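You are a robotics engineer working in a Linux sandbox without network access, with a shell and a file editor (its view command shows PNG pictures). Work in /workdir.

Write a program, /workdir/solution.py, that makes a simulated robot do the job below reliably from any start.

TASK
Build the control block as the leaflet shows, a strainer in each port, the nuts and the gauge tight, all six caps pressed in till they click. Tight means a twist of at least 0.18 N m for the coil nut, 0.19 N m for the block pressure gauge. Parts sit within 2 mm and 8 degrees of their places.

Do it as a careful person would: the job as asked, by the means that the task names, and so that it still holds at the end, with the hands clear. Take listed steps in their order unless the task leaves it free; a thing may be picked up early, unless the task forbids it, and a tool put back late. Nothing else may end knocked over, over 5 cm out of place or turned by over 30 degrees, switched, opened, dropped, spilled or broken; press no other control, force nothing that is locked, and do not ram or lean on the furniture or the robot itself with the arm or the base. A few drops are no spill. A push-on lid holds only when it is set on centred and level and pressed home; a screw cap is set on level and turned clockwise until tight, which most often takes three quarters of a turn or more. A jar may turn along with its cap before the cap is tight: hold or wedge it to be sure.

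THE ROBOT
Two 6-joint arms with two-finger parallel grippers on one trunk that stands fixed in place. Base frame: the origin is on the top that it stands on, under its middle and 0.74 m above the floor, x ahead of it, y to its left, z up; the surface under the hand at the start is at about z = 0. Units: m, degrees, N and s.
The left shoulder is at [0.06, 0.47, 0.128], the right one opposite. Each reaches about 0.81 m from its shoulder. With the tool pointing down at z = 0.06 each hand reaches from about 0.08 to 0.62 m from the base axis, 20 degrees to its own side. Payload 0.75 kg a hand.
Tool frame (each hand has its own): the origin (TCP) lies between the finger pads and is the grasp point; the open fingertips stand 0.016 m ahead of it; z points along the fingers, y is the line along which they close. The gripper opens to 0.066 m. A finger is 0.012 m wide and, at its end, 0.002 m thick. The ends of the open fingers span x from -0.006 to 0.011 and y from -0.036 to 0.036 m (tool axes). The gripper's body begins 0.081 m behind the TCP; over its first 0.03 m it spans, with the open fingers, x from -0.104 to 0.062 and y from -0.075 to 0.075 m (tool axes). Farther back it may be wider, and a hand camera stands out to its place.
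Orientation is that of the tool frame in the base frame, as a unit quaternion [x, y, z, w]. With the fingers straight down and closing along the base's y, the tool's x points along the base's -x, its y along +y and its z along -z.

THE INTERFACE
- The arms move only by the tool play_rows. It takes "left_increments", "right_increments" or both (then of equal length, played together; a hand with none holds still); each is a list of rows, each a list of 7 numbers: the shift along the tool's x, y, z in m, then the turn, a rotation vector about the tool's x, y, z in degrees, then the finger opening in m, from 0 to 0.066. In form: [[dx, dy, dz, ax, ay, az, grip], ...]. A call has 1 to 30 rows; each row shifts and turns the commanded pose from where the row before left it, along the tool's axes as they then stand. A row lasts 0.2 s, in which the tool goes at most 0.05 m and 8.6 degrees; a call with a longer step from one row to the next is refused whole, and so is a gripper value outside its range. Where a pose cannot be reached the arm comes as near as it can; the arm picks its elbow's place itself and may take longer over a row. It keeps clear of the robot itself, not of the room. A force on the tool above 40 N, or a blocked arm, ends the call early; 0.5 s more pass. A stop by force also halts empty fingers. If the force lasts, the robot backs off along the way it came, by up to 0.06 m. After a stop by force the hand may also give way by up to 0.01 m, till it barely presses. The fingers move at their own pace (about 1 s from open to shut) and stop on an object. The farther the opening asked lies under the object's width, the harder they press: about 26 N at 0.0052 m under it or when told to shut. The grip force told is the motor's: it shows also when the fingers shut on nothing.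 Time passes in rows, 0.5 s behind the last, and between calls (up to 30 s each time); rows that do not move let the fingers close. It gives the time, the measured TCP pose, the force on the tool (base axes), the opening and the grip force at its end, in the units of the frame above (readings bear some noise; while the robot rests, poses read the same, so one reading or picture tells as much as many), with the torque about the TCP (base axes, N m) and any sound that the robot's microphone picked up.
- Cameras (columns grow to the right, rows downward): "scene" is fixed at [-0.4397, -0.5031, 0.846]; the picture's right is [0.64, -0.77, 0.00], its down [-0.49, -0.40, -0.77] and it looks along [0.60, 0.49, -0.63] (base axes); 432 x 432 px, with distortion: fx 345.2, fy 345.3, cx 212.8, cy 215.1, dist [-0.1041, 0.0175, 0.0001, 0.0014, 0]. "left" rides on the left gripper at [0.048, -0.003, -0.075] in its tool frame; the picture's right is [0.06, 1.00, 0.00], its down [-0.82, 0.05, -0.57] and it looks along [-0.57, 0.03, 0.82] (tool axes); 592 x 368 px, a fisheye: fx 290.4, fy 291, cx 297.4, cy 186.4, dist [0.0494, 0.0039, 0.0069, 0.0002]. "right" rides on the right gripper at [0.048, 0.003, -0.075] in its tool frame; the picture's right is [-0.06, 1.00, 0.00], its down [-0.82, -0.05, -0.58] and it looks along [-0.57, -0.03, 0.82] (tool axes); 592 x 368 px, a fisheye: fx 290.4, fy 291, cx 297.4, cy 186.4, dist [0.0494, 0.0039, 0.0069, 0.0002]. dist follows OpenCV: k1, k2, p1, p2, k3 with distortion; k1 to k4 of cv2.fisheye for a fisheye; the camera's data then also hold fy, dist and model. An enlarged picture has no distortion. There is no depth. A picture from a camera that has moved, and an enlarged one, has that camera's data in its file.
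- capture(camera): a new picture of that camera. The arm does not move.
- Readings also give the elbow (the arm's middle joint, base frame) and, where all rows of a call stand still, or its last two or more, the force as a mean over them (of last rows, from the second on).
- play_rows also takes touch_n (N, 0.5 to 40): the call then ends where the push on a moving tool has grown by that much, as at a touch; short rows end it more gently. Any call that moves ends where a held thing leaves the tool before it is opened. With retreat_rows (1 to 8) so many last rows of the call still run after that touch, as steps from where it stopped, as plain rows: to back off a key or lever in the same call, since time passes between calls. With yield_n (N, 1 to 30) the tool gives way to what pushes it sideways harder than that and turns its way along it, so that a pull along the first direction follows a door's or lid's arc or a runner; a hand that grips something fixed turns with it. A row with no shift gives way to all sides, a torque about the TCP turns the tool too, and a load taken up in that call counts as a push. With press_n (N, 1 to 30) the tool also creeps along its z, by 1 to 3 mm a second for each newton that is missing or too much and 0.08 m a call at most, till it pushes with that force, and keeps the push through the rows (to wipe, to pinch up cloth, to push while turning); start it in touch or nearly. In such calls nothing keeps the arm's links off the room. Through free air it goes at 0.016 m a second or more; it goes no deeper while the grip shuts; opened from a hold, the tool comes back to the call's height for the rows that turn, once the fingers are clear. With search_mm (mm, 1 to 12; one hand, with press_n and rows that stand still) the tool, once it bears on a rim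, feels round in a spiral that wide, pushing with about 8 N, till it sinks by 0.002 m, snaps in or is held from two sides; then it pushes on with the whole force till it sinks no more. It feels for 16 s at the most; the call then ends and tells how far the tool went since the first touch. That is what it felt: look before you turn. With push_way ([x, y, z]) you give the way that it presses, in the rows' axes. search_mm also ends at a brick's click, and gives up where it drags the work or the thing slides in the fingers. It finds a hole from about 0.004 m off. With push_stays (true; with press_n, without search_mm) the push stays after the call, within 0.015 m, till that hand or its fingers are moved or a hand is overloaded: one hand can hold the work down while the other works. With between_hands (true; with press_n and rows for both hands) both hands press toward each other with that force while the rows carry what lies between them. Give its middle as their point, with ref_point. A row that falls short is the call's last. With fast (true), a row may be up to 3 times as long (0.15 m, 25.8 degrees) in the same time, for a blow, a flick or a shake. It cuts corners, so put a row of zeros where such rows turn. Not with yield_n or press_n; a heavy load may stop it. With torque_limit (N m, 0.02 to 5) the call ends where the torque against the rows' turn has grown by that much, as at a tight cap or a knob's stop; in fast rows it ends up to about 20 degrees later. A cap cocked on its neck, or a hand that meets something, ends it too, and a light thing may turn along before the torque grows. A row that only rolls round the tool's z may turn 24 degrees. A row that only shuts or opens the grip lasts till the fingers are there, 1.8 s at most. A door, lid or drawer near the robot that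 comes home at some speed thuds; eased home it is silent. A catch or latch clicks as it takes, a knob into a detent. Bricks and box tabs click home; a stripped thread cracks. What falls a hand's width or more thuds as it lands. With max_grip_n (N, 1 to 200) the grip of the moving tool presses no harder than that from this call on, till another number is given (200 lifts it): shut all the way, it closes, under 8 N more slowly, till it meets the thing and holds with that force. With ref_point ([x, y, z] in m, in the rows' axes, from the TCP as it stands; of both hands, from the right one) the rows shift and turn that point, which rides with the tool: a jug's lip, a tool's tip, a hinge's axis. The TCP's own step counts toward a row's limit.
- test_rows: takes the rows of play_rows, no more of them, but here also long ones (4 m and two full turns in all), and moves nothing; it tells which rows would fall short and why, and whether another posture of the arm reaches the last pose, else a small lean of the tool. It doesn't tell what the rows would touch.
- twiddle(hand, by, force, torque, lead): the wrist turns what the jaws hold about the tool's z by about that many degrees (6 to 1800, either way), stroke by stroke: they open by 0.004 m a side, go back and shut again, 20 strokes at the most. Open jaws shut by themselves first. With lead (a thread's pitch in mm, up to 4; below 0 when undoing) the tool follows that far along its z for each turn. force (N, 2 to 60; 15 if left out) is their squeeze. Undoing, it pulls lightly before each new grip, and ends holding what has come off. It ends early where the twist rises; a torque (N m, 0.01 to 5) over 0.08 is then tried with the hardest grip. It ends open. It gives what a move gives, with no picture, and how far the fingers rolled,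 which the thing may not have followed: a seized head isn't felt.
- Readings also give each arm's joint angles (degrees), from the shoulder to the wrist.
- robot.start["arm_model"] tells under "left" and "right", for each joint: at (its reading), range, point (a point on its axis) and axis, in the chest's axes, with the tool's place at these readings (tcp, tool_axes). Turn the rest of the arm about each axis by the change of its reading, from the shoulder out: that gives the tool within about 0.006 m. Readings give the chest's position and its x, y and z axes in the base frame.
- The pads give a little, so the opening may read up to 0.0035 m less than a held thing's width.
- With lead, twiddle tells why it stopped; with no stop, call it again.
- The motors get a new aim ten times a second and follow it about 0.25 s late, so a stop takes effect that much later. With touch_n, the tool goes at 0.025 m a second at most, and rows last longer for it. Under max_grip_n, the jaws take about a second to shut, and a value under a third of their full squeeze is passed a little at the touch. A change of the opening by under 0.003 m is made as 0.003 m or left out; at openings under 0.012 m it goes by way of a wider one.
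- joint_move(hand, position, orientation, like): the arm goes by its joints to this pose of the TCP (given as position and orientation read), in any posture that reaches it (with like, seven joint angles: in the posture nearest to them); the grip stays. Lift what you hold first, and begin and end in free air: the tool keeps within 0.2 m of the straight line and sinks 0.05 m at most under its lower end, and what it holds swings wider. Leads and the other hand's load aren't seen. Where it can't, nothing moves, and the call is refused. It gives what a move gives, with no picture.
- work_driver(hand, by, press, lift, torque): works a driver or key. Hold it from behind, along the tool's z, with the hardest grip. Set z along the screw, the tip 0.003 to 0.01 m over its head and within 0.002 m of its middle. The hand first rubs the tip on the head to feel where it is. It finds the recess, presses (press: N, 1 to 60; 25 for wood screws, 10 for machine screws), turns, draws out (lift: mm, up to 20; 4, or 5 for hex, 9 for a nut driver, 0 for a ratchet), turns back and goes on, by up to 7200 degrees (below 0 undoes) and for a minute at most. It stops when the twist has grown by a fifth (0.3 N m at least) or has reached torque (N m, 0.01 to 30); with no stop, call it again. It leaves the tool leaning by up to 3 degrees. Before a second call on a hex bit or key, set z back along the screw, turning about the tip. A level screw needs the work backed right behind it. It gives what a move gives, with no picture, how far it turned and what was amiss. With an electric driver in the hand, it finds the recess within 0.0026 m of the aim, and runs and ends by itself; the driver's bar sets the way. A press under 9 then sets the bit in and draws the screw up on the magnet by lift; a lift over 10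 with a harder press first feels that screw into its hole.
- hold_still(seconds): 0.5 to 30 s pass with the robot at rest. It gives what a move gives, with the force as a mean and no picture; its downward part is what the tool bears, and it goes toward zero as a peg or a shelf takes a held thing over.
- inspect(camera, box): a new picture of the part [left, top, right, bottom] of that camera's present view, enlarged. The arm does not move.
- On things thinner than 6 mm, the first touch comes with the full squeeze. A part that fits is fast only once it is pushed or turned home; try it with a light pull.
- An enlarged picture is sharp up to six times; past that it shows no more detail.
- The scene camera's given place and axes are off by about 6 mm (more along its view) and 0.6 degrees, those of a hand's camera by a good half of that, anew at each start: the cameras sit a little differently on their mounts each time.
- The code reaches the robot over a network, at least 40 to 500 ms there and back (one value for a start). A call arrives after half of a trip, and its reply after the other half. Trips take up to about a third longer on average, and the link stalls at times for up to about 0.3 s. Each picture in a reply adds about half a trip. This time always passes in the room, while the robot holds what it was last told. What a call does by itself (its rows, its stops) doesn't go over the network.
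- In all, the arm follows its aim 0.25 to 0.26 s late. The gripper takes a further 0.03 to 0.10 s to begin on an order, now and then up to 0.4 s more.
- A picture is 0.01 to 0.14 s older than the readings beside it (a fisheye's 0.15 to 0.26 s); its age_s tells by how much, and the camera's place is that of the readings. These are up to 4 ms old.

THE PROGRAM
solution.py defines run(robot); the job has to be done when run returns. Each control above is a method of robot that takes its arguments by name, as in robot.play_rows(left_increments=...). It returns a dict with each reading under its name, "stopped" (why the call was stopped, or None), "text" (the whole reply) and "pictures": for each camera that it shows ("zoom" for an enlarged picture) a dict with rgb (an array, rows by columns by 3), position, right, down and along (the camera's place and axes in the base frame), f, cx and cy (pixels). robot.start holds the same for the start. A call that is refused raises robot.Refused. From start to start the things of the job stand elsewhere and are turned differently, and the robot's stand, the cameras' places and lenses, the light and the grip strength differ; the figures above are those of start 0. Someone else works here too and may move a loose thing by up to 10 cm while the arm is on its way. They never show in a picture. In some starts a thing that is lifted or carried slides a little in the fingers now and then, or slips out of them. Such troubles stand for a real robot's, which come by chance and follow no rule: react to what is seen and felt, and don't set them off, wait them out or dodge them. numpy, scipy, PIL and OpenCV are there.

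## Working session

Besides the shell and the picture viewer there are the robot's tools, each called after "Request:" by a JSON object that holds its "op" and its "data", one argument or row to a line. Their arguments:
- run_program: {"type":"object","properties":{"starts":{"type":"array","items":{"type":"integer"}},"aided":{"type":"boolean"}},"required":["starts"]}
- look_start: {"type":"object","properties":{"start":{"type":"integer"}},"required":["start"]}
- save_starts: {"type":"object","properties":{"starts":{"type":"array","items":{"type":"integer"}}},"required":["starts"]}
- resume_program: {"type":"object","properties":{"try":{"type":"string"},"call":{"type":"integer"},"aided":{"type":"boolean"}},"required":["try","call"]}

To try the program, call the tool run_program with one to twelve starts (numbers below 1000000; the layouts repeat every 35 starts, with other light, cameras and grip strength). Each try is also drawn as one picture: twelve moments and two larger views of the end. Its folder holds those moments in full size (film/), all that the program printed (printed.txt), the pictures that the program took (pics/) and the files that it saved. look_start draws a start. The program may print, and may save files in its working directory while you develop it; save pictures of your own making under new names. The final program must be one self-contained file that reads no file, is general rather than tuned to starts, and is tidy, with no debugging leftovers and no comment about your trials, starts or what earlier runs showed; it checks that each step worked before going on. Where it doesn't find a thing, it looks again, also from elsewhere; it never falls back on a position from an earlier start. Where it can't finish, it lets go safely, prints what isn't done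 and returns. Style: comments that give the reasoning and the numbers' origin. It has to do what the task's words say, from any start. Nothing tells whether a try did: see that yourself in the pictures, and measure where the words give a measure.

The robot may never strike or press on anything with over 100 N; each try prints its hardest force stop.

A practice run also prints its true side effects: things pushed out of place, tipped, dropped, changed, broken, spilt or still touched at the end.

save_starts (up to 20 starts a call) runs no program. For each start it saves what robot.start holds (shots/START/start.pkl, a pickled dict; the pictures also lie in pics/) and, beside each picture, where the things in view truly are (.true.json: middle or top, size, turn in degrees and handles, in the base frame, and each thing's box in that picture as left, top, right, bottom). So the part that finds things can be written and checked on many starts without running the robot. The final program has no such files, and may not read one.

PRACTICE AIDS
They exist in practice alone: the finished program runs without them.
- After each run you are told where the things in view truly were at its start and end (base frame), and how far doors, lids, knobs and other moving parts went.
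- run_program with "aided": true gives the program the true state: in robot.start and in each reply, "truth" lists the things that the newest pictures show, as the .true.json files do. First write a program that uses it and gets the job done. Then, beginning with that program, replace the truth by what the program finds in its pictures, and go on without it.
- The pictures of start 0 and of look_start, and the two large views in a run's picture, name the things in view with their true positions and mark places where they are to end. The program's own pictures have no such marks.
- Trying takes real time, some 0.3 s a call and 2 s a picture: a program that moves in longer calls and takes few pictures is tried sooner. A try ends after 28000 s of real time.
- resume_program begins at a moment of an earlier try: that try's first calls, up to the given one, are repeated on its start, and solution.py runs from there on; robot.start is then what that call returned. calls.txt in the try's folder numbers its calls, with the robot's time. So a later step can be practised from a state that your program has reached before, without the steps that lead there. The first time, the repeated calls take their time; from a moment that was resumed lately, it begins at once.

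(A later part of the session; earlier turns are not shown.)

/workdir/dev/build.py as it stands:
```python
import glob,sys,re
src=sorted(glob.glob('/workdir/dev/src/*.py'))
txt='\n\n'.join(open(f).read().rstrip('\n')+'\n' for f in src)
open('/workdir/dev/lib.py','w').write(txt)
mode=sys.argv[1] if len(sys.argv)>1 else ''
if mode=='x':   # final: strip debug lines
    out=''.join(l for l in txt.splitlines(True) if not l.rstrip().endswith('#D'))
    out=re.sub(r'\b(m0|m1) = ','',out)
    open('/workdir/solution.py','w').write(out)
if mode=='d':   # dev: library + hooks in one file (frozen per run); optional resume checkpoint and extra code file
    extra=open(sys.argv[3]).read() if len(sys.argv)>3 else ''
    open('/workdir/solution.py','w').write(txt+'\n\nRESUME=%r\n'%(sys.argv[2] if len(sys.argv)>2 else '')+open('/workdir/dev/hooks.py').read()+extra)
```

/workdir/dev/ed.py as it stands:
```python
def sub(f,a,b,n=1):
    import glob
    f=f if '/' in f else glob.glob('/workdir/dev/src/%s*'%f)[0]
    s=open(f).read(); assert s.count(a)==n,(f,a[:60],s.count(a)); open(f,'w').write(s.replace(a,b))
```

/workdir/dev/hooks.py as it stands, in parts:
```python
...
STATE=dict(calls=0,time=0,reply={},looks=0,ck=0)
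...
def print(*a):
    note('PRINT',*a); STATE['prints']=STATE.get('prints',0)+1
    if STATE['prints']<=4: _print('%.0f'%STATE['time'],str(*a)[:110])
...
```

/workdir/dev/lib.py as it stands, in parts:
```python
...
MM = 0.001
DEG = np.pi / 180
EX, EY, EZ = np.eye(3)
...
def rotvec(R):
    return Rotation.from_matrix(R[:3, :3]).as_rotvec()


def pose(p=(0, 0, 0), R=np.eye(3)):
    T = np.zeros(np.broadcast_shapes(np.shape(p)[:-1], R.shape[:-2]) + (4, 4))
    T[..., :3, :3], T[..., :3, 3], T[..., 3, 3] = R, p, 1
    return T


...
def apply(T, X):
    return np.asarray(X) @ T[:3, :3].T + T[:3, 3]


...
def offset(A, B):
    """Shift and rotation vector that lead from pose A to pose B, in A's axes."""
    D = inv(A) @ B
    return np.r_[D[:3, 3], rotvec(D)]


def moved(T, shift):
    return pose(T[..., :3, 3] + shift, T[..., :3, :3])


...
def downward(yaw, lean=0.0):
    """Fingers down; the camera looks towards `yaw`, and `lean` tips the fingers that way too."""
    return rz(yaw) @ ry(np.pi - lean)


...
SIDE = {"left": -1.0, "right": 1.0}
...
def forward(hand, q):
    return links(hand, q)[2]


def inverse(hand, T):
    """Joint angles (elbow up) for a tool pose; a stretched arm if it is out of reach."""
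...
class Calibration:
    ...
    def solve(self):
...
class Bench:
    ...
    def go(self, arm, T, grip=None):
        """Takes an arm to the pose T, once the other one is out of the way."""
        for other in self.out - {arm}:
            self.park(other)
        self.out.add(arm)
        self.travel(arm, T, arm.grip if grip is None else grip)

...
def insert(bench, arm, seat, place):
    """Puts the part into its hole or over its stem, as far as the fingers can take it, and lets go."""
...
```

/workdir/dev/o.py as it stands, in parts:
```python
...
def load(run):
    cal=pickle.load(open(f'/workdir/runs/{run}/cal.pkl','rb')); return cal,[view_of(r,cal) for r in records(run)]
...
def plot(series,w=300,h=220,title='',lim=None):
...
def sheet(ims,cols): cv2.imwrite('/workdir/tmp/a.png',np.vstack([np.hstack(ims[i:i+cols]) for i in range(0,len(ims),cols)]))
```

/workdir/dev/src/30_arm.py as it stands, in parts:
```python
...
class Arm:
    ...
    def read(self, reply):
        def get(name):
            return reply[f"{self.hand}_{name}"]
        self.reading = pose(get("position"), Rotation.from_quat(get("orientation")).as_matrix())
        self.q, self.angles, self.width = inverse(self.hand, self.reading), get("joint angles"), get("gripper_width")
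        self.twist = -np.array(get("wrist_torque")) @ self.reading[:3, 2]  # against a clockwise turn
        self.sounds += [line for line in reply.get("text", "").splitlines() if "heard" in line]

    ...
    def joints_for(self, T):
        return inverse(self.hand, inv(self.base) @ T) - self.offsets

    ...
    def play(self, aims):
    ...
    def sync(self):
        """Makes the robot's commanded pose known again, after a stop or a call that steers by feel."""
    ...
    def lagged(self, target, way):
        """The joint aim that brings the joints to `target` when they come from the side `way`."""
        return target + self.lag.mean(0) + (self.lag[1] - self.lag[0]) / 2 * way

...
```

```bash
cd /workdir/dev && cat > t19.py <<'E'
from o import *
from scipy.optimize import least_squares
def fuse(h,an,R):
    q=np.array(an)[[0,1,3,4,5,6]]*[SIDE[h],1,1,SIDE[h],1,SIDE[h]]*DEG
    f=lambda x:np.r_[(x-q)/(.04*DEG),offset(R,forward(h,x))/np.r_[[.00006]*3,[.04*DEG]*3]]
    r=least_squares(f,q); return r.x,r.fun
def get(run):
    D=pickle.load(open(f'/workdir/runs/{run}/joints.pkl','rb')); h=D[0][0]
    F=[fuse(h,d[5],d[8]) for d in D]
    return h,np.array([d[2] for d in D]),np.array([d[3] for d in D])/DEG,np.array([f[0] for f in F])/DEG,np.array([f[1] for f in F]),np.array([d[6] for d in D]),np.array([d[7] for d in D])
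if __name__=='__main__':
  ims=[]
  for s in (0,1,2):
    h,tag,A,Q,res,W,T=get(f'021_start{s}'); print(s,h,Q[0],'res',res.mean(0),res.std(0))
    for t in ('s3','s4'):
        m=tag==t; x=np.arange(m.sum()); C=[(255,0,0),(0,160,0),(0,0,255),(255,0,255),(0,150,255),(0,0,0)]
        ims.append(plot([(x,Q[m,j]-Q[m,j][0],C[j],1) for j in range(6)]+[(x,(A[m]-A[0])[:,int(t[1])],(180,180,180),1)],title=f'{s} {t}',w=450,h=260))
    for t in ('plain','ramp','wiggle','joint'):
        i=np.flatnonzero(tag==t); out=[]; E=np.zeros((len(i),6))
        for j in range(6):
            f=lambda b:np.clip(Q[i-1,j],A[i,j]-b[1],A[i,j]-b[0])-Q[i,j]
            e=A[i,j]-Q[i,j]; r=least_squares(f,np.percentile(e,[15,85])); E[:,j]=r.fun; out.append('%5.2f %5.2f s%.2f'%(*r.x,r.fun.std()))
        P=np.array([(forward(h,(q+e)*DEG)@[0,0,.03,1]-forward(h,q*DEG)@[0,0,.03,1])[:3] for q,e in zip(Q[i],E)])*1e3
        print('%7s'%t,' | '.join(out),P.std(0),'%.1fs'%np.diff(T[i]).mean())
  sheet(ims,2)
E
python3 t19.py
```

```text
0 left [-59.11  30.43  60.67   0.1   89.27 -19.06] res [ 0.05  0.01 -0.29  0.04 -0.47 -0.5   0.04  0.09 -0.05  0.11  0.37  0.5 ] [0.75 0.73 0.65 0.69 0.63 0.64 0.38 0.21 0.19 0.78 0.98 0.64]
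  plain -0.29  0.32 s0.06 | -2.03 -0.61 s0.10 | -0.94 -0.19 s0.27 | -0.08  0.06 s0.10 | -0.39  0.04 s0.17 | -0.34  0.22 s0.10 [0.73 0.87 1.4 ] 1.3s
   ramp -0.30  0.31 s0.06 | -1.97 -0.35 s0.12 | -1.03 -0.36 s0.25 | -0.15  0.05 s0.11 | -0.09  0.05 s0.25 | -0.32  0.18 s0.10 [0.54 0.63 1.32] 1.7s
 wiggle -0.25  0.27 s0.08 | -1.86 -0.36 s0.13 | -1.12 -0.45 s0.28 | -0.08  0.05 s0.10 | -0.05  0.06 s0.25 | -0.49 -0.46 s0.14 [0.75 0.87 1.12] 1.5s
  joint -0.29  0.28 s0.05 | -2.05 -0.42 s0.09 | -0.96 -0.19 s0.16 | -0.09  0.10 s0.11 | -0.01  0.06 s0.19 | -0.34  0.23 s0.12 [0.42 0.57 0.78] 1.1s
1 right [58.82 30.19 60.91 -0.14 89.19 19.03] res [-0.06 -0.03 -0.13 -0.03 -0.4   0.65 -0.06 -0.09 -0.08 -0.11  0.52 -0.65] [0.78 0.78 0.75 0.69 0.71 0.65 0.44 0.22 0.22 0.76 1.09 0.65]
  plain -0.26  0.33 s0.07 | -1.96 -0.41 s0.16 | -0.73  0.04 s0.30 | -0.15  0.14 s0.10 | -0.16  0.05 s0.25 | -0.34  0.24 s0.12 [0.66 0.72 1.17] 1.0s
   ramp -0.31  0.30 s0.12 | -1.77 -0.34 s0.15 | -1.15 -0.27 s0.25 | -0.12  0.16 s0.13 | -0.16  0.07 s0.25 | -0.27  0.33 s0.09 [1.4  1.25 1.66] 1.4s
 wiggle -0.21  0.34 s0.08 | -1.88 -0.38 s0.13 | -1.18 -0.57 s0.27 | -0.06  0.05 s0.09 |  0.12  0.20 s0.23 | -0.38 -0.38 s0.13 [0.67 0.74 1.19] 1.2s
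  joint -0.30  0.28 s0.05 | -2.04 -0.47 s0.08 | -0.83 -0.18 s0.15 | -0.06  0.17 s0.11 | -0.06  0.02 s0.21 | -0.29  0.29 s0.10 [0.42 0.66 0.85] 0.8s
2 left [-57.2  -17.43 121.88  -0.08  74.98 -87.2 ] res [ 0.28  0.37  0.2   0.41 -0.4  -0.53 -0.08  0.07 -0.2  -0.22  0.78  0.53] [0.72 0.75 0.78 0.74 0.7  0.62 0.3  0.3  0.28 0.77 0.85 0.62]
  plain -0.37  0.30 s0.08 | -0.84 -0.12 s0.09 | -1.14 -0.19 s0.06 | -0.09  0.15 s0.10 | -0.05  0.13 s0.13 | -0.32  0.17 s0.15 [0.43 0.5  0.44] 1.1s
   ramp -0.36  0.31 s0.09 | -0.86 -0.07 s0.10 | -1.11 -0.28 s0.08 | -0.05  0.19 s0.11 |  0.09  0.23 s0.11 | -0.17  0.16 s0.12 [0.45 0.48 0.42] 1.5s
 wiggle -0.49  0.22 s0.10 | -0.81 -0.14 s0.14 | -1.12 -0.25 s0.09 | -0.04  0.12 s0.11 |  0.18  0.28 s0.10 | -0.39 -0.36 s0.23 [0.5  0.46 0.57] 1.3s
  joint -0.37  0.36 s0.08 | -0.81 -0.13 s0.10 | -1.02 -0.09 s0.08 | -0.10  0.20 s0.10 | -0.15  0.06 s0.10 | -0.38  0.27 s0.11 [0.37 0.43 0.46] 0.9s
```

View /workdir/tmp/a.png

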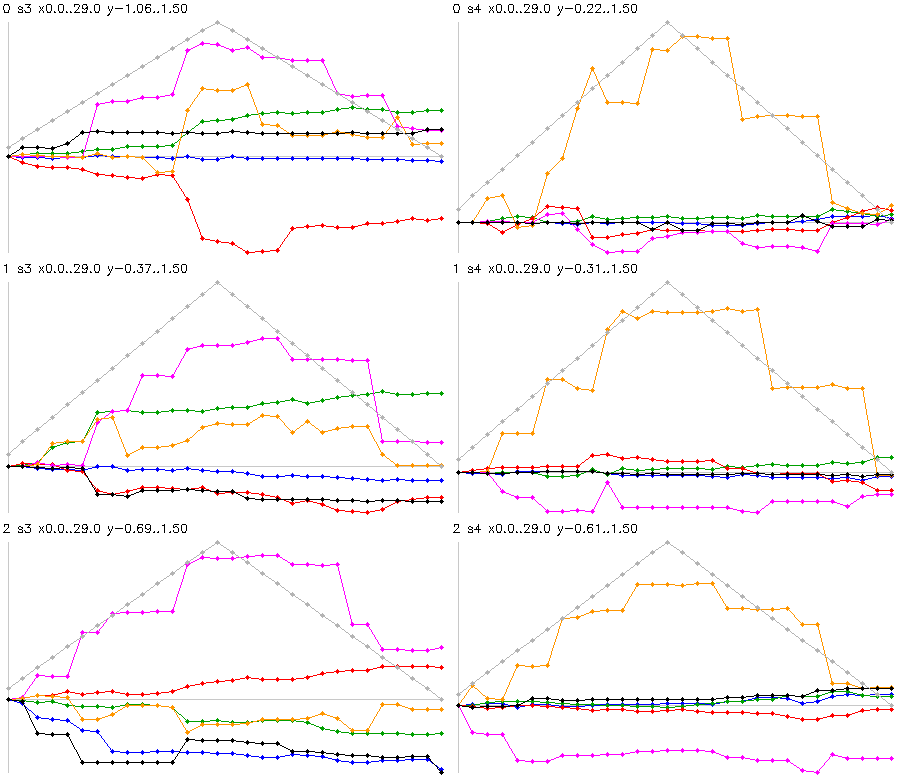

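```bash
cd /workdir/dev && cat > t20.py <<'E'
from t19 import *
for s in (0,1,2):
    h,tag,A,Q,res,W,T=get(f'021_start{s}')
    for t in ('plain','joint'):
        i=np.flatnonzero(tag==t); E=A[i]-Q[i]
        print(s,t,'corr e4,e2 %.2f e4,e1 %.2f e3,e0 %.2f e3,e5 %.2f'%tuple(np.corrcoef(E[:,a],E[:,b])[0,1] for a,b in ((4,2),(4,1),(3,0),(3,5))))
    if s==0:
        for k in i[:32]: print(' '.join('%5.2f'%x for x in (A[k]-A[k-1])[1:5]),'| dq',' '.join('%5.2f'%x for x in (Q[k]-Q[k-1])[1:5]),'| e',' '.join('%5.2f'%x for x in (A[k]-Q[k])[1:5]), '%.1f'%(T[k]-T[k-1]))
E
python3 t20.py; tail -3 /workdir/runs/021_start0/calls.txt | cut -c1-300
```

```text
0 plain corr e4,e2 -0.45 e4,e1 0.19 e3,e0 -0.04 e3,e5 -0.00
0 joint corr e4,e2 -0.20 e4,e1 0.35 e3,e0 -0.15 e3,e5 0.21
-0.31 -0.96  0.61  0.21 | dq -0.02 -0.46  0.23  0.14 | e -0.88 -1.07  0.14  0.04 1.1
-1.37  0.06  0.22 -0.48 | dq -0.11 -0.29  0.06 -0.37 | e -2.14 -0.72  0.31 -0.07 1.1
-0.78  0.01  0.14 -0.39 | dq -0.90  0.01  0.54 -0.39 | e -2.02 -0.72 -0.09 -0.07 1.1
 1.28  0.17 -0.25  0.41 | dq  0.01 -0.04 -0.22  0.15 | e -0.74 -0.51 -0.13  0.19 1.1
 1.54 -0.03  0.33  0.08 | dq  1.33  0.03  0.27  0.31 | e -0.54 -0.56 -0.07 -0.04 1.1
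-0.19 -0.20 -0.39 -0.23 | dq -0.01 -0.01 -0.15 -0.21 | e -0.72 -0.75 -0.32 -0.06 1.1
 0.10  0.54 -0.61  0.29 | dq -0.00 -0.04 -0.78  0.11 | e -0.61 -0.17 -0.15  0.12 1.1
-0.15  0.47  0.21  0.21 | dq  0.04  0.55  0.00  0.11 | e -0.81 -0.25  0.06  0.22 1.0
-0.23 -1.36 -0.21  0.06 | dq -0.05 -0.48 -0.05  0.29 | e -0.99 -1.14 -0.10 -0.02 1.1
 0.48  0.19  0.62 -0.35 | dq  0.05 -0.13  0.23 -0.60 | e -0.56 -0.81  0.29  0.23 1.1
-0.88  0.48 -0.25  0.27 | dq  0.16 -0.19  0.09  0.74 | e -1.59 -0.15 -0.05 -0.24 1.1
-0.75 -0.11 -0.13 -0.38 | dq -0.41  0.18 -0.09 -0.66 | e -1.93 -0.44 -0.09  0.04 1.0
-0.71  0.59  0.30  0.23 | dq -0.28  0.03  0.23  0.62 | e -2.36  0.11 -0.02 -0.35 1.1
-0.75 -0.51 -0.35  0.26 | dq -1.02  0.12 -0.41 -0.05 | e -2.09 -0.52  0.04 -0.04 1.1
 1.15 -0.10 -0.23 -0.36 | dq -0.04  0.03 -0.13 -0.54 | e -0.90 -0.65 -0.06  0.14 1.1
 0.61 -0.15  0.01 -0.09 | dq  0.14  0.06  0.07  0.00 | e -0.43 -0.85 -0.13  0.04 1.1
-0.03 -0.14  0.15  0.09 | dq  0.06 -0.10  0.13 -0.10 | e -0.52 -0.90 -0.11  0.23 1.1
 0.66 -1.42 -0.30  0.53 | dq  0.42 -0.97 -0.15  0.36 | e -0.28 -1.35 -0.25  0.40 1.2
 0.46 -0.13  0.31 -0.52 | dq  0.75 -0.64  0.05  0.10 | e -0.57 -0.84  0.01 -0.22 1.0
-1.52  0.42 -0.06  0.11 | dq  0.02 -0.14 -0.00 -0.17 | e -2.11 -0.28 -0.05  0.06 1.1
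 0.03  0.32  0.18 -0.09 | dq -0.05  0.03  0.22  0.09 | e -2.03  0.01 -0.08 -0.12 1.1
 0.83  0.68  0.29 -0.16 | dq  0.00  1.01  0.07 -0.44 | e -1.20 -0.32  0.13  0.16 1.0
-0.26  0.43  0.17  0.46 | dq -0.01  0.40  0.08  0.29 | e -1.45 -0.29  0.22  0.34 1.1
-0.36 -0.12 -0.81 -0.08 | dq  0.01 -0.03 -0.57  0.17 | e -1.81 -0.38 -0.02  0.09 1.1
 0.49  0.44 -0.28  0.25 | dq -0.02  0.35 -0.22  0.01 | e -1.30 -0.28 -0.08  0.33 1.1
-0.82 -0.51  0.19  0.16 | dq -0.09  0.06 -0.02  0.39 | e -2.03 -0.86  0.12  0.10 1.0
 0.85  0.22  0.25 -0.57 | dq  0.01 -0.08  0.33 -0.63 | e -1.20 -0.55  0.04  0.16 1.1
 0.12  0.88  0.61  0.15 | dq  0.01  0.71  0.48  0.12 | e -1.09 -0.39  0.18  0.20 1.1
-0.44  0.59 -0.07 -0.07 | dq  0.00  0.52 -0.02 -0.15 | e -1.53 -0.33  0.12  0.28 1.1
 0.55 -0.71 -0.21  0.46 | dq -0.02  0.04 -0.16  0.22 | e -0.97 -1.07  0.07  0.52 1.0
-0.99 -0.46 -0.09  0.30 | dq -0.03 -0.71 -0.03  0.94 | e -1.93 -0.82  0.01 -0.12 1.1
-0.62 -0.21  0.26 -0.24 | dq -0.56 -0.09  0.12 -0.42 | e -1.99 -0.95  0.15  0.06 1.1
1 plain corr e4,e2 -0.67 e4,e1 0.45 e3,e0 -0.15 e3,e5 -0.09
1 joint corr e4,e2 -0.13 e4,e1 0.25 e3,e0 -0.35 e3,e5 -0.09
2 plain corr e4,e2 -0.29 e4,e1 0.19 e3,e0 -0.10 e3,e5 -0.28
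2 joint corr e4,e2 -0.07 e4,e1 0.11 e3,e0 -0.29 e3,e5 -0.05
263 359.7 s joint_move
264 360.8 s joint_move
265 365.2 s play_rows
```

```bash
cd /workdir/dev && cat > t20.py <<'E'
from t19 import *
def jac(h,q):
    T=forward(h,q); J=[]
    for d in np.eye(6)*1e-5:
        U=forward(h,q+d); J.append(np.r_[U[:3,3]-T[:3,3],rotvec(U[:3,:3]@T[:3,:3].T)]/1e-5)
    return np.array(J)
for s in (0,2):
    h,tag,A,Q,res,W,T=get(f'021_start{s}')
    for t in ('s3','s4')[:2 if s==2 else 1]:
        i=np.flatnonzero(tag==t); print(s,t)
        for k in i[:26]: print('%4.1f'%(A[k]-A[0])[int(t[1])],'| q',' '.join('%5.2f'%x for x in (Q[k]-Q[0])),'| tau',' '.join('%5.2f'%x for x in jac(h,Q[k]*DEG)@W[k]))
E
python3 t20.py
```

```text
0 s3
 0.1 | q -0.01  0.03  0.01  0.00 -0.11  0.07 | tau  0.23  1.23  3.87 -0.05  2.91 -0.14
 0.2 | q -0.02  0.06 -0.06  0.00 -0.09  0.17 | tau  0.32  0.45  2.05  0.00  1.71 -0.11
 0.3 | q -0.02  0.06 -0.10  0.00 -0.10  0.17 | tau  0.15  0.66  1.94 -0.03  1.48 -0.14
 0.4 | q -0.03  0.07 -0.11 -0.00 -0.10  0.16 | tau -0.07  0.22  1.75 -0.08  1.53 -0.15
 0.5 | q -0.02  0.07 -0.11 -0.01 -0.10  0.22 | tau -0.03  0.65  2.08 -0.16  1.56 -0.17
 0.6 | q -0.02  0.08 -0.13 -0.00 -0.12  0.34 | tau -0.27  0.22  1.70 -0.18  1.45 -0.11
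 0.7 | q  0.00  0.10 -0.19  0.59 -0.08  0.35 | tau -0.16  0.76  2.42 -0.12  1.74  0.01
 0.8 | q -0.01  0.11 -0.20  0.62 -0.12  0.34 | tau -0.15  0.13  1.75 -0.18  1.59 -0.04
 0.9 | q -0.01  0.14 -0.23  0.62 -0.11  0.34 | tau  0.22  0.06  1.42  0.05  1.33  0.01
 1.0 | q -0.02  0.14 -0.23  0.67 -0.11  0.33 | tau -0.38  0.07  0.37 -0.19  0.34 -0.01
 1.1 | q -0.02  0.14 -0.19  0.66 -0.29  0.33 | tau -0.02 -0.51 -0.87 -0.06 -0.46 -0.05
 1.2 | q -0.04  0.16 -0.20  0.70 -0.28  0.33 | tau -0.03 -1.05 -1.01 -0.08 -0.28 -0.05
 1.3 | q -0.01  0.30 -0.47  1.19  0.41  0.34 | tau  0.25  1.29  3.90  0.02  2.78  0.06
 1.4 | q -0.04  0.42 -0.90  1.26  0.65  0.33 | tau -0.14  1.30  4.16 -0.19  3.03 -0.00
 1.5 | q -0.04  0.43 -0.94  1.25  0.63  0.33 | tau  0.27  0.89  3.72 -0.01  2.87 -0.00
 1.4 | q -0.01  0.44 -0.96  1.18  0.62  0.34 | tau -0.08  1.23  3.65 -0.11  2.62  0.03
 1.3 | q -0.03  0.48 -1.05  1.22  0.70  0.33 | tau -0.14  1.18  3.34 -0.11  2.38 -0.01
 1.2 | q -0.04  0.50 -1.05  1.11  0.25  0.33 | tau -0.30 -1.12 -1.92 -0.00 -1.10  0.00
 1.1 | q -0.04  0.52 -1.04  1.11  0.24  0.33 | tau  0.29 -0.69 -1.75  0.20 -1.16 -0.02
 1.0 | q -0.03  0.51 -0.79  1.07  0.13  0.33 | tau  0.25 -1.46 -2.42  0.18 -1.37 -0.01
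 0.9 | q -0.03  0.52 -0.76  1.07  0.13  0.33 | tau  0.04 -0.46 -0.71  0.10 -0.37  0.03
 0.8 | q -0.03  0.52 -0.76  1.07  0.13  0.33 | tau  0.36 -0.32 -0.66  0.19 -0.41  0.02
 0.7 | q -0.03  0.56 -0.78  0.71  0.17  0.33 | tau -0.13 -0.67 -0.78 -0.01 -0.29  0.01
 0.6 | q -0.03  0.57 -0.78  0.67  0.14  0.33 | tau  0.19 -1.00 -1.54  0.17 -0.80  0.01
 0.5 | q -0.05  0.55 -0.73  0.69  0.10  0.32 | tau  0.17  0.08  0.05  0.16 -0.07  0.02
 0.4 | q -0.05  0.55 -0.73  0.69  0.10  0.32 | tau -0.12  0.10 -0.03 -0.03 -0.15 -0.00
2 s3
 0.1 | q -0.00 -0.03  0.04 -0.00 -0.02 -0.00 | tau  0.02 -0.19 -2.46  0.24 -1.37  0.13
 0.2 | q -0.04 -0.04  0.05  0.01 -0.01 -0.02 | tau -0.06 -0.20 -1.45  0.10 -0.83  0.14
 0.3 | q -0.18 -0.06  0.08  0.23  0.02 -0.32 | tau  0.21 -0.28 -1.04  0.19 -0.57  0.09
 0.4 | q -0.20 -0.05  0.08  0.22  0.01 -0.33 | tau  0.45  0.12 -0.69  0.35 -0.63  0.08
 0.5 | q -0.20 -0.09  0.11  0.21  0.01 -0.33 | tau  0.33 -0.02 -0.81  0.32 -0.64  0.10
 0.6 | q -0.30 -0.09  0.09  0.64 -0.21 -0.60 | tau  0.50 -0.04 -1.89  0.47 -1.04  0.11
 0.7 | q -0.31 -0.10  0.11  0.64 -0.20 -0.60 | tau  0.33 -0.21 -1.92  0.30 -0.96  0.12
 0.8 | q -0.50 -0.10  0.12  0.82 -0.16 -0.60 | tau  0.40  0.06 -0.77  0.27 -0.68  0.06
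 0.9 | q -0.51 -0.07  0.09  0.83 -0.08 -0.60 | tau  0.14  0.09 -1.48  0.02 -1.15 -0.02
 1.0 | q -0.51 -0.07  0.09  0.83 -0.08 -0.60 | tau  0.15 -0.13 -1.51 -0.07 -0.97 -0.13
 1.1 | q -0.50 -0.09  0.10  0.83 -0.07 -0.60 | tau  0.07 -0.01 -0.80 -0.13 -0.57 -0.13
 1.2 | q -0.50 -0.11  0.12  0.83 -0.09 -0.60 | tau -0.01  0.17 -0.53 -0.14 -0.52 -0.10
 1.3 | q -0.51 -0.24  0.16  1.28 -0.33 -0.38 | tau  0.22 -0.10 -1.71  0.20 -1.12  0.07
 1.4 | q -0.51 -0.24  0.20  1.35 -0.25 -0.39 | tau  0.18 -0.40 -2.08  0.21 -0.99  0.07
 1.5 | q -0.52 -0.24  0.21  1.34 -0.26 -0.40 | tau  0.07 -0.33 -1.97  0.09 -0.92  0.08
 1.4 | q -0.52 -0.25  0.22  1.34 -0.25 -0.39 | tau  0.28 -0.18 -1.59  0.26 -0.80  0.07
 1.3 | q -0.54 -0.25  0.25  1.36 -0.25 -0.41 | tau  0.15 -0.08 -1.23  0.11 -0.64  0.07
 1.2 | q -0.56 -0.23  0.23  1.37 -0.21 -0.42 | tau  0.34 -0.04 -0.70  0.28 -0.51  0.06
 1.1 | q -0.56 -0.23  0.23  1.37 -0.21 -0.42 | tau  0.02  0.05 -0.06  0.05 -0.15  0.10
 1.0 | q -0.53 -0.23  0.23  1.28 -0.21 -0.50 | tau  0.31  0.09 -1.29  0.33 -0.89  0.03
 0.9 | q -0.54 -0.25  0.25  1.28 -0.20 -0.50 | tau  0.02  0.09 -1.10  0.11 -0.75  0.00
 0.8 | q -0.55 -0.31  0.29  1.27 -0.15 -0.51 | tau -0.09  0.04 -0.44  0.05 -0.24  0.04
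 0.7 | q -0.59 -0.34  0.31  1.29 -0.20 -0.53 | tau  0.22 -0.02 -0.38  0.38 -0.18  0.14
 0.6 | q -0.60 -0.36  0.32  0.71 -0.31 -0.53 | tau -0.01  0.05 -1.09  0.02 -0.61 -0.04
 0.5 | q -0.60 -0.36  0.32  0.71 -0.31 -0.53 | tau  0.02  0.11 -0.95  0.03 -0.61 -0.07
 0.4 | q -0.59 -0.35  0.35  0.47 -0.06 -0.55 | tau  0.02 -0.08 -0.84  0.04 -0.42 -0.05
2 s4
 0.1 | q -0.68 -0.37  0.35  0.49 -0.10 -0.70 | tau  0.31 -0.15 -0.62  0.34 -0.22  0.03
 0.2 | q -0.67 -0.37  0.34  0.24  0.09 -0.71 | tau  0.06  0.13 -0.36  0.20 -0.24  0.07
 0.3 | q -0.66 -0.34  0.32  0.23 -0.04 -0.71 | tau  0.01 -0.17 -1.47  0.08 -0.70  0.02
 0.4 | q -0.66 -0.33  0.32  0.23 -0.05 -0.71 | tau -0.15 -0.34 -1.56 -0.06 -0.67 -0.04
 0.5 | q -0.70 -0.34  0.35 -0.02  0.26 -0.70 | tau -0.17  0.25  0.12 -0.08 -0.21 -0.04
 0.6 | q -0.68 -0.33  0.34 -0.03  0.26 -0.63 | tau -0.33  0.31  1.10 -0.29  0.40 -0.11
 0.7 | q -0.68 -0.34  0.33 -0.03  0.27 -0.63 | tau  0.02  0.17  0.57  0.02  0.16 -0.07
 0.8 | q -0.69 -0.35  0.33  0.03  0.70 -0.65 | tau -0.13  0.51  1.68 -0.18  0.58  0.00
 0.9 | q -0.69 -0.36  0.32  0.03  0.71 -0.65 | tau -0.15  0.51  1.21 -0.21  0.31 -0.04
 1.0 | q -0.68 -0.37  0.30  0.03  0.76 -0.65 | tau -0.22  0.24 -0.22 -0.25 -0.42 -0.02
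 1.1 | q -0.68 -0.38  0.31  0.04  0.77 -0.64 | tau -0.00  0.03 -0.53 -0.04 -0.48  0.00
 1.2 | q -0.68 -0.38  0.31  0.04  0.77 -0.64 | tau -0.13 -0.28 -1.05 -0.20 -0.38 -0.03
 1.3 | q -0.67 -0.38  0.29  0.07  1.01 -0.65 | tau -0.05  0.09  0.87 -0.03  0.42  0.05
 1.4 | q -0.67 -0.38  0.29  0.07  1.01 -0.65 | tau  0.00 -0.07 -0.02 -0.05 -0.08 -0.01
 1.5 | q -0.67 -0.39  0.30  0.07  1.01 -0.64 | tau -0.15 -0.10  0.24 -0.17  0.10 -0.01
 1.4 | q -0.67 -0.38  0.31  0.07  1.00 -0.64 | tau  0.07  0.31  0.60 -0.04  0.05 -0.04
 1.3 | q -0.67 -0.36  0.29  0.07  1.02 -0.64 | tau -0.06 -0.04  1.14 -0.04  0.74  0.04
 1.2 | q -0.67 -0.35  0.29  0.07  1.01 -0.65 | tau  0.08 -0.06  1.04  0.03  0.66  0.01
 1.1 | q -0.64 -0.33  0.29  0.01  0.79 -0.62 | tau -0.21 -0.07 -0.04 -0.11  0.18 -0.06
 1.0 | q -0.64 -0.33  0.29  0.01  0.79 -0.62 | tau -0.03 -0.27 -0.33  0.06  0.08 -0.01
 0.9 | q -0.61 -0.32  0.27 -0.01  0.78 -0.61 | tau -0.05 -0.10  0.58  0.00  0.55 -0.01
 0.8 | q -0.61 -0.32  0.27 -0.01  0.78 -0.61 | tau -0.24 -0.01  0.09 -0.23  0.18 -0.10
 0.7 | q -0.62 -0.28  0.24 -0.02  0.79 -0.61 | tau -0.10  0.06  0.67 -0.05  0.47 -0.03
 0.6 | q -0.66 -0.29  0.22 -0.11  0.65 -0.62 | tau -0.16 -0.22 -0.36 -0.10  0.01 -0.04
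 0.5 | q -0.65 -0.29  0.22 -0.12  0.65 -0.56 | tau -0.39  0.10  0.18 -0.34  0.19 -0.11
 0.4 | q -0.60 -0.24  0.25  0.04  0.10 -0.56 | tau  0.10 -0.15 -1.16  0.10 -0.52 -0.01
```

```bash
cd /workdir && sed -n 1,75p dev/src/20_vision.py; cd dev; python3 - <<'E'
from o import *
D=[]
for s in range(20):
    st=pickle.load(open(f'/workdir/shots/{s}/start.pkl','rb'))
    for h in SIDE:
        R=pose(st[h+'_position'],Rotation.from_quat(st[h+'_orientation']).as_matrix())
        a=np.delete(st[h+'_joint angles'],2)*[SIDE[h],1,1,SIDE[h],1,SIDE[h]]
        D.append(a-inverse(h,R)/DEG)
print(np.mean(D,0),np.std(D,0),np.abs(D).max(0))
E
```

```text
# ---------------------------------------------------------------- fitting outlines to pictures

# Weights of red, green and blue that make a picture's brightness, and its contrast to blue.
BRIGHT, WARM = np.full(3, 1 / 3), np.array([1.0, 0.0, -1.0])


class View:
    """An enlarged (pinhole) picture of a hand camera with the readings that belong to it."""

    def __init__(self, picture, arm):
        self.arm, self.q = arm, arm.q.copy()
        self.f, self.centre = picture["f"], np.array([picture["cx"], picture["cy"]])
        self.told = inv(arm.reading) @ camera_pose(picture)
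        self.rgb = cv2.GaussianBlur(np.asarray(picture["rgb"], np.uint8), (0, 0), 0.6)
        self.size = len(self.rgb)
        self.hidden = self.cover(finger_corners(arm.width, arm.mount_doubt), self.in_tool)

    @property
    def in_tool(self):
        return self.arm.mount @ self.told

    @property
    def camera(self):
        return self.arm.tool_at(self.q) @ self.in_tool

    def pixels(self, Y):
        return Y[..., :2] / Y[..., 2:] * self.f + self.centre

    def on_level(self, uv, z):
        """Where the rays through pixels meet the level z, and their depth there."""
        camera, uv = self.camera, np.asarray(uv)
        ray = np.concatenate([(uv - self.centre) / self.f, np.ones_like(uv[..., :1])], -1) @ camera[:3, :3].T
        depth = (z - camera[2, 3]) / np.minimum(ray[..., 2], -1e-6)
        return camera[:3, 3] + depth[..., None] * ray, depth

    def cover(self, lumps, camera):
        """The pixels that convex lumps (each given by its corners) cover, seen from `camera`."""
        mask, near, seen_from = np.zeros((self.size, self.size), np.uint8), 4 * MM, inv(camera)
        for corners in lumps:
            Y = apply(seen_from, corners)
            a, b = Y[Y[:, 2] > near][:, None], Y[Y[:, 2] <= near]
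            if len(a):
                cut = a + (b - a) * (a[..., 2:] - near) / (a[..., 2:] - b[:, 2:])
                uv = self.pixels(np.r_[a[:, 0], cut.reshape(-1, 3)])
                cv2.fillConvexPoly(mask, cv2.convexHull(np.round(uv * 4).astype(np.int32)), 1, cv2.LINE_8, 2)
        return mask


def camera_pose(picture):
    u, _, vt = np.linalg.svd(np.stack([picture["right"], picture["down"], picture["along"]], 1))
    return pose(picture["position"], u @ vt)


def finger_corners(width, grow):
    """The two wedge-shaped fingers in the tool frame, as measured in the hand cameras' pictures."""
    return [[(x * (half + grow), side * (width / 2 + y), z)
             for z, half, inner, outer in ((0.016 + grow, 0.005, 0.0, 0.003), (-0.045, 0.027, 0.006, 0.027))
             for x in (-1, 1) for y in (inner - grow, outer + grow)] for side in (-1, 1)]


class Outline:
    """Points on a thing's edges with their tangent, outward side, colour weights and polarity."""

    def __init__(self):
        self.pieces = []

    def add(self, points, along, outward, tint, sign):
        count = len(points)
        self.pieces.append((points, np.broadcast_to(along, (count, 3)), np.broadcast_to(outward, (count, 3)),
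                            np.broadcast_to(tint, (count, 3)), np.full(count, sign)))

    def circle(self, centre, radius, count, tint=BRIGHT, sign=0, slope=0.0):
        a = (np.arange(count) + 0.5) * 2 * np.pi / count
        out = np.stack([np.cos(a), np.sin(a), 0 * a], 1)
        self.add(np.asarray(centre) + radius * out, np.cross(EZ, out),
[ 0.01  0.    0.01 -0.    0.02 -0.01] [0.04 0.06 0.07 0.07 0.06 0.08] [0.1  0.12 0.19 0.14 0.13 0.18]
```

```bash
cd /workdir
cat > /tmp/p.py <<'E'
import sys; sys.path.insert(0,'dev')
from ed import sub
sub('10','''def inverse(hand, T):''','''def jacobian(hand, q, point=(0, 0, 0)):
    """How the tool's `point` moves with each joint."""
    X = forward(hand, q + np.eye(7, 6, -1) * 1e-5) @ np.r_[point, 1]
    return (X[1:, :3] - X[0, :3]).T / 1e-5


def inverse(hand, T):''')
sub('30','''        self.q, self.angles, self.width = inverse(self.hand, self.reading), get("joint angles"), get("gripper_width")
''','''        self.angles, self.width = get("joint angles"), get("gripper_width")
        # The quaternion and the joint angles are both rounded to about 0.1 degrees; the position is finer.
        side, q = SIDE[self.hand], inverse(self.hand, self.reading)
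        J = 10 * jacobian(self.hand, q)
        self.q = q + np.linalg.solve(1.3 * np.eye(6) + J.T @ J, np.delete(self.angles, 2) * (side, 1, 1, side, 1, side) * DEG - q)
''')
E
python3 /tmp/p.py; cat > dev/e2.py <<'E'

def experiment(job):
    b=job.bench; rng=np.random.default_rng(1); D=[]
    for a in b.arms: a.sync()
    start=int(os.getcwd().split('start')[-1]); a=b.arms[start%2]; k=-SIDE[a.hand]; s=SIDE[a.hand]
    p,yaw,lean=(((.34,.05*k,.15),-40*k,0),((.285,.02*k,.15),-60*k,10),((.2,.25*k,.15),30,0))[start%3]
    T0=pose(p,downward(yaw*DEG,lean*DEG)); b.go(a,T0); P=np.array([0,0,.03])
    F=lambda q:forward(a.hand,q)
    def jm(q):
        a.aim=F(q); a.read(a.robot.joint_move(hand=a.hand,position=a.aim[:3,3].tolist(),like=a.angles,orientation=Rotation.from_matrix(a.aim[:3,:3]).as_quat().tolist()))
    def rec(tag,n,T,way): D.append((a.hand,tag,n,apply(T,P)-apply(a.tool,P),a.joints_for(T),a.q.copy(),inverse(a.hand,a.aim),way,STATE['time']))
    def move(target,way,mode,rows=1):
        aim=a.lagged(target,way); q0=inverse(a.hand,a.aim)
        if mode=='j': jm(aim)
        else: a.play([F(q0+(aim-q0)*min(1,(i+1)/rows)) for i in range(rows+1)])
    def learn(way,target,g):
        short=np.clip(target-a.q,-.6*DEG,.6*DEG); a.lag+=g*short*np.array([way<-.99,way>.99])*[1,1,1,0,0,0]
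    for rep in range(12):
        for mode in 'rj':
            for h in (4,8,20):
                T=moved(T0,rng.uniform(-1,1,3)*.004)
                for n in range(2):
                    up=a.joints_for(moved(T,EZ*h*MM)); move(up,np.clip((up-a.q)/a.FINE,-1,1),mode)
                    rec('up'+mode+str(h),n,moved(T,EZ*h*MM),0)
                    t=a.joints_for(T); way=np.clip((t-a.q)/a.FINE,-1,1); move(t,way,mode,1+h//5); rec(mode+str(h),n,T,way); learn(way,t,.15)
            for kind in 'ABC':
                T=moved(T0,rng.uniform(-1,1,3)*.004); t=a.joints_for(T); move(t,np.clip((t-a.q)/a.FINE,-1,1),mode)
                for n in range(5):
                    miss=apply(T,P)-apply(a.tool,P); rec('S'+kind+mode,n,T,0)
                    if n==4: break
                    J=jacobian(a.hand,a.q,P); w=np.array([1,1,.35]); step=np.zeros(6); aim=inverse(a.hand,a.aim)
                    if kind=='A': step=t-a.q; way=np.clip(step/a.FINE,-1,1); move(t,way,mode)
                    else:
                        pen=np.array([1,2,2,1e3,1e3,1e3] if kind=='B' else [2,4,4,1,1,1e3])*.03
                        A=J*w[:,None]; step=np.linalg.solve(A.T@A+np.diag(pen**2),A.T@(miss*w)); way=np.clip(step/a.FINE,-1,1)
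                        goal=a.q+step
                        if kind=='B': goal[3:]=aim[3:]; way[3:]=0
                        else: goal[5]=t[5]+(-1)**n*.6*DEG; way[3:]=0; goal[3:5]=aim[3:5]+step[3:5]
                        goal[3:]-=a.lag.mean(0)[3:]; move(goal,way,mode)
    pickle.dump(D,open('joints.pkl','wb'))
E
python3 dev/build.py d "" dev/e2.py
```

```text
(no output)
```

Request:
{"op": "run_program", "data": {
  "starts": [0,1,2],
  "aided": true
}}

```text
start 0: the program ran to its end; ended at 808 s after 653 calls; force stops 0; side effects: none; picture: runs/022_start0/film.png
truly, at the start (base frame, m): coil spacer middle [0.184, 0.102, 0.005], turned 27.0 degrees; valve coil middle [0.425, 0.115, 0.022], turned -122.0 degrees; port strainer middle [0.266, -0.265, 0.011], turned -142.0 degrees; coil spacer middle [0.276, 0.356, 0.005], turned -27.0 degrees; valve coil middle [0.43, 0.314, 0.022], turned 60.0 degrees; port strainer middle [0.159, -0.19, 0.011], turned 44.0 degrees; coil spacer middle [0.091, 0.331, 0.005], turned 29.0 degrees; valve coil middle [0.316, 0.483, 0.022], turned -22.0 degrees; port strainer middle [0.272, -0.313, 0.011], turned -31.0 degrees; coil nut middle [0.235, 0.102, 0.007], turned -87.0 degrees; terminal cap middle [0.223, -0.315, 0.01], turned 178.0 degrees; block port cap middle [0.079, 0.051, 0.012], turned -49.0 degrees; coil nut middle [0.056, 0.22, 0.007], turned 105.0 degrees; terminal cap middle [0.142, 0.018, 0.01], turned -8.0 degrees; block port cap middle [0.245, -0.18, 0.012], turned 159.0 degrees; coil nut middle [0.153, 0.279, 0.007], turned 60.0 degrees
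truly, at the end (base frame, m): coil spacer middle [0.184, 0.102, 0.005], turned 27.0 degrees; valve coil middle [0.425, 0.115, 0.022], turned -122.0 degrees; port strainer middle [0.266, -0.265, 0.011], turned -142.0 degrees; coil spacer middle [0.276, 0.356, 0.005], turned -27.0 degrees; valve coil middle [0.43, 0.314, 0.022], turned 60.0 degrees; port strainer middle [0.159, -0.19, 0.011], turned 44.0 degrees; coil spacer middle [0.091, 0.331, 0.005], turned 29.0 degrees; valve coil middle [0.316, 0.483, 0.022], turned -22.0 degrees; port strainer middle [0.272, -0.313, 0.011], turned -31.0 degrees; coil nut middle [0.235, 0.102, 0.007], turned -87.0 degrees; terminal cap middle [0.223, -0.315, 0.01], turned 178.0 degrees; block port cap middle [0.079, 0.051, 0.012], turned -49.0 degrees; coil nut middle [0.056, 0.22, 0.007], turned 105.0 degrees; terminal cap middle [0.142, 0.018, 0.01], turned -8.0 degrees; block port cap middle [0.245, -0.18, 0.012], turned 159.0 degrees; coil nut middle [0.153, 0.279, 0.007], turned 60.0 degrees
done [] setbacks 0 sim 808 real 543 cpu 2

start 1: the program ran to its end; ended at 620 s after 653 calls; force stops 0; side effects: none; picture: runs/022_start1/film.png
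truly, at the start (base frame, m): coil spacer middle [0.264, 0.238, 0.005], turned 81.0 degrees; valve coil middle [0.496, 0.319, 0.022], turned 53.0 degrees; port strainer middle [0.487, -0.282, 0.011], turned -114.0 degrees; coil spacer middle [0.092, 0.166, 0.005], turned 141.0 degrees; valve coil middle [0.256, 0.169, 0.022], turned 103.0 degrees; port strainer middle [0.166, -0.048, 0.011], turned -133.0 degrees; coil spacer middle [0.264, 0.333, 0.005], turned -77.0 degrees; valve coil middle [0.046, 0.255, 0.022], turned -124.0 degrees; port strainer middle [0.407, -0.023, 0.011], turned -130.0 degrees; coil nut middle [0.416, 0.034, 0.007], turned -67.0 degrees; terminal cap middle [0.266, -0.293, 0.01], turned -68.0 degrees; block port cap middle [0.155, -0.106, 0.012], turned -6.0 degrees; coil nut middle [0.162, 0.138, 0.007], turned 146.0 degrees; terminal cap middle [0.225, -0.445, 0.01], turned 17.0 degrees; block port cap middle [0.406, -0.491, 0.012], turned 98.0 degrees; coil nut middle [0.427, 0.208, 0.007], turned 75.0 degrees
truly, at the end (base frame, m): coil spacer middle [0.264, 0.238, 0.005], turned 81.0 degrees; valve coil middle [0.496, 0.319, 0.022], turned 53.0 degrees; port strainer middle [0.487, -0.282, 0.011], turned -114.0 degrees; coil spacer middle [0.092, 0.166, 0.005], turned 141.0 degrees; valve coil middle [0.256, 0.169, 0.022], turned 103.0 degrees; port strainer middle [0.166, -0.048, 0.011], turned -133.0 degrees; coil spacer middle [0.264, 0.333, 0.005], turned -77.0 degrees; valve coil middle [0.046, 0.255, 0.022], turned -124.0 degrees; port strainer middle [0.407, -0.023, 0.011], turned -130.0 degrees; coil nut middle [0.416, 0.034, 0.007], turned -67.0 degrees; terminal cap middle [0.266, -0.293, 0.01], turned -68.0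 degrees; block port cap middle [0.155, -0.106, 0.012], turned -6.0 degrees; coil nut middle [0.162, 0.138, 0.007], turned 146.0 degrees; terminal cap middle [0.225, -0.445, 0.01], turned 17.0 degrees; block port cap middle [0.406, -0.491, 0.012], turned 98.0 degrees; coil nut middle [0.427, 0.208, 0.007], turned 75.0 degrees
done [] setbacks 0 sim 620 real 433 cpu 2

start 2: the program ran to its end; ended at 692 s after 653 calls; force stops 0; side effects: none; picture: runs/022_start2/film.png
truly, at the start (base frame, m): coil spacer middle [0.081, 0.049, 0.005], turned 117.0 degrees; valve coil middle [0.352, 0.28, 0.022], turned -152.0 degrees; port strainer middle [0.413, 0.119, 0.011], turned -99.0 degrees; coil spacer middle [0.216, 0.096, 0.005], turned 148.0 degrees; valve coil middle [0.252, 0.368, 0.022], turned 60.0 degrees; port strainer middle [0.138, 0.073, 0.011], turned 159.0 degrees; coil spacer middle [0.27, 0.535, 0.005], turned 59.0 degrees; valve coil middle [0.433, 0.523, 0.022], turned 19.0 degrees; port strainer middle [0.447, -0.064, 0.011], turned -7.0 degrees; coil nut middle [0.238, 0.189, 0.007], turned -116.0 degrees; terminal cap middle [0.422, 0.059, 0.01], turned -38.0 degrees; block port cap middle [0.401, -0.089, 0.012], turned -136.0 degrees; coil nut middle [0.264, 0.305, 0.007], turned 172.0 degrees; terminal cap middle [0.225, -0.119, 0.01], turned 1.0 degrees; block port cap middle [0.113, -0.241, 0.012], turned -104.0 degrees; coil nut middle [0.127, 0.279, 0.007], turned 157.0 degrees
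truly, at the end (base frame, m): coil spacer middle [0.081, 0.049, 0.005], turned 117.0 degrees; valve coil middle [0.352, 0.28, 0.022], turned -152.0 degrees; port strainer middle [0.413, 0.119, 0.011], turned -99.0 degrees; coil spacer middle [0.216, 0.096, 0.005], turned 148.0 degrees; valve coil middle [0.252, 0.368, 0.022], turned 60.0 degrees; port strainer middle [0.138, 0.073, 0.011], turned 159.0 degrees; coil spacer middle [0.27, 0.535, 0.005], turned 59.0 degrees; valve coil middle [0.433, 0.523, 0.022], turned 19.0 degrees; port strainer middle [0.447, -0.064, 0.011], turned -7.0 degrees; coil nut middle [0.238, 0.189, 0.007], turned -116.0 degrees; terminal cap middle [0.422, 0.059, 0.01], turned -38.0 degrees; block port cap middle [0.401, -0.089, 0.012], turned -136.0 degrees; coil nut middle [0.264, 0.305, 0.007], turned 172.0 degrees; terminal cap middle [0.225, -0.119, 0.01], turned 1.0 degrees; block port cap middle [0.113, -0.241, 0.012], turned -104.0 degrees; coil nut middle [0.127, 0.279, 0.007], turned 157.0 degrees
done [] setbacks 0 sim 692 real 464 cpu 2
```

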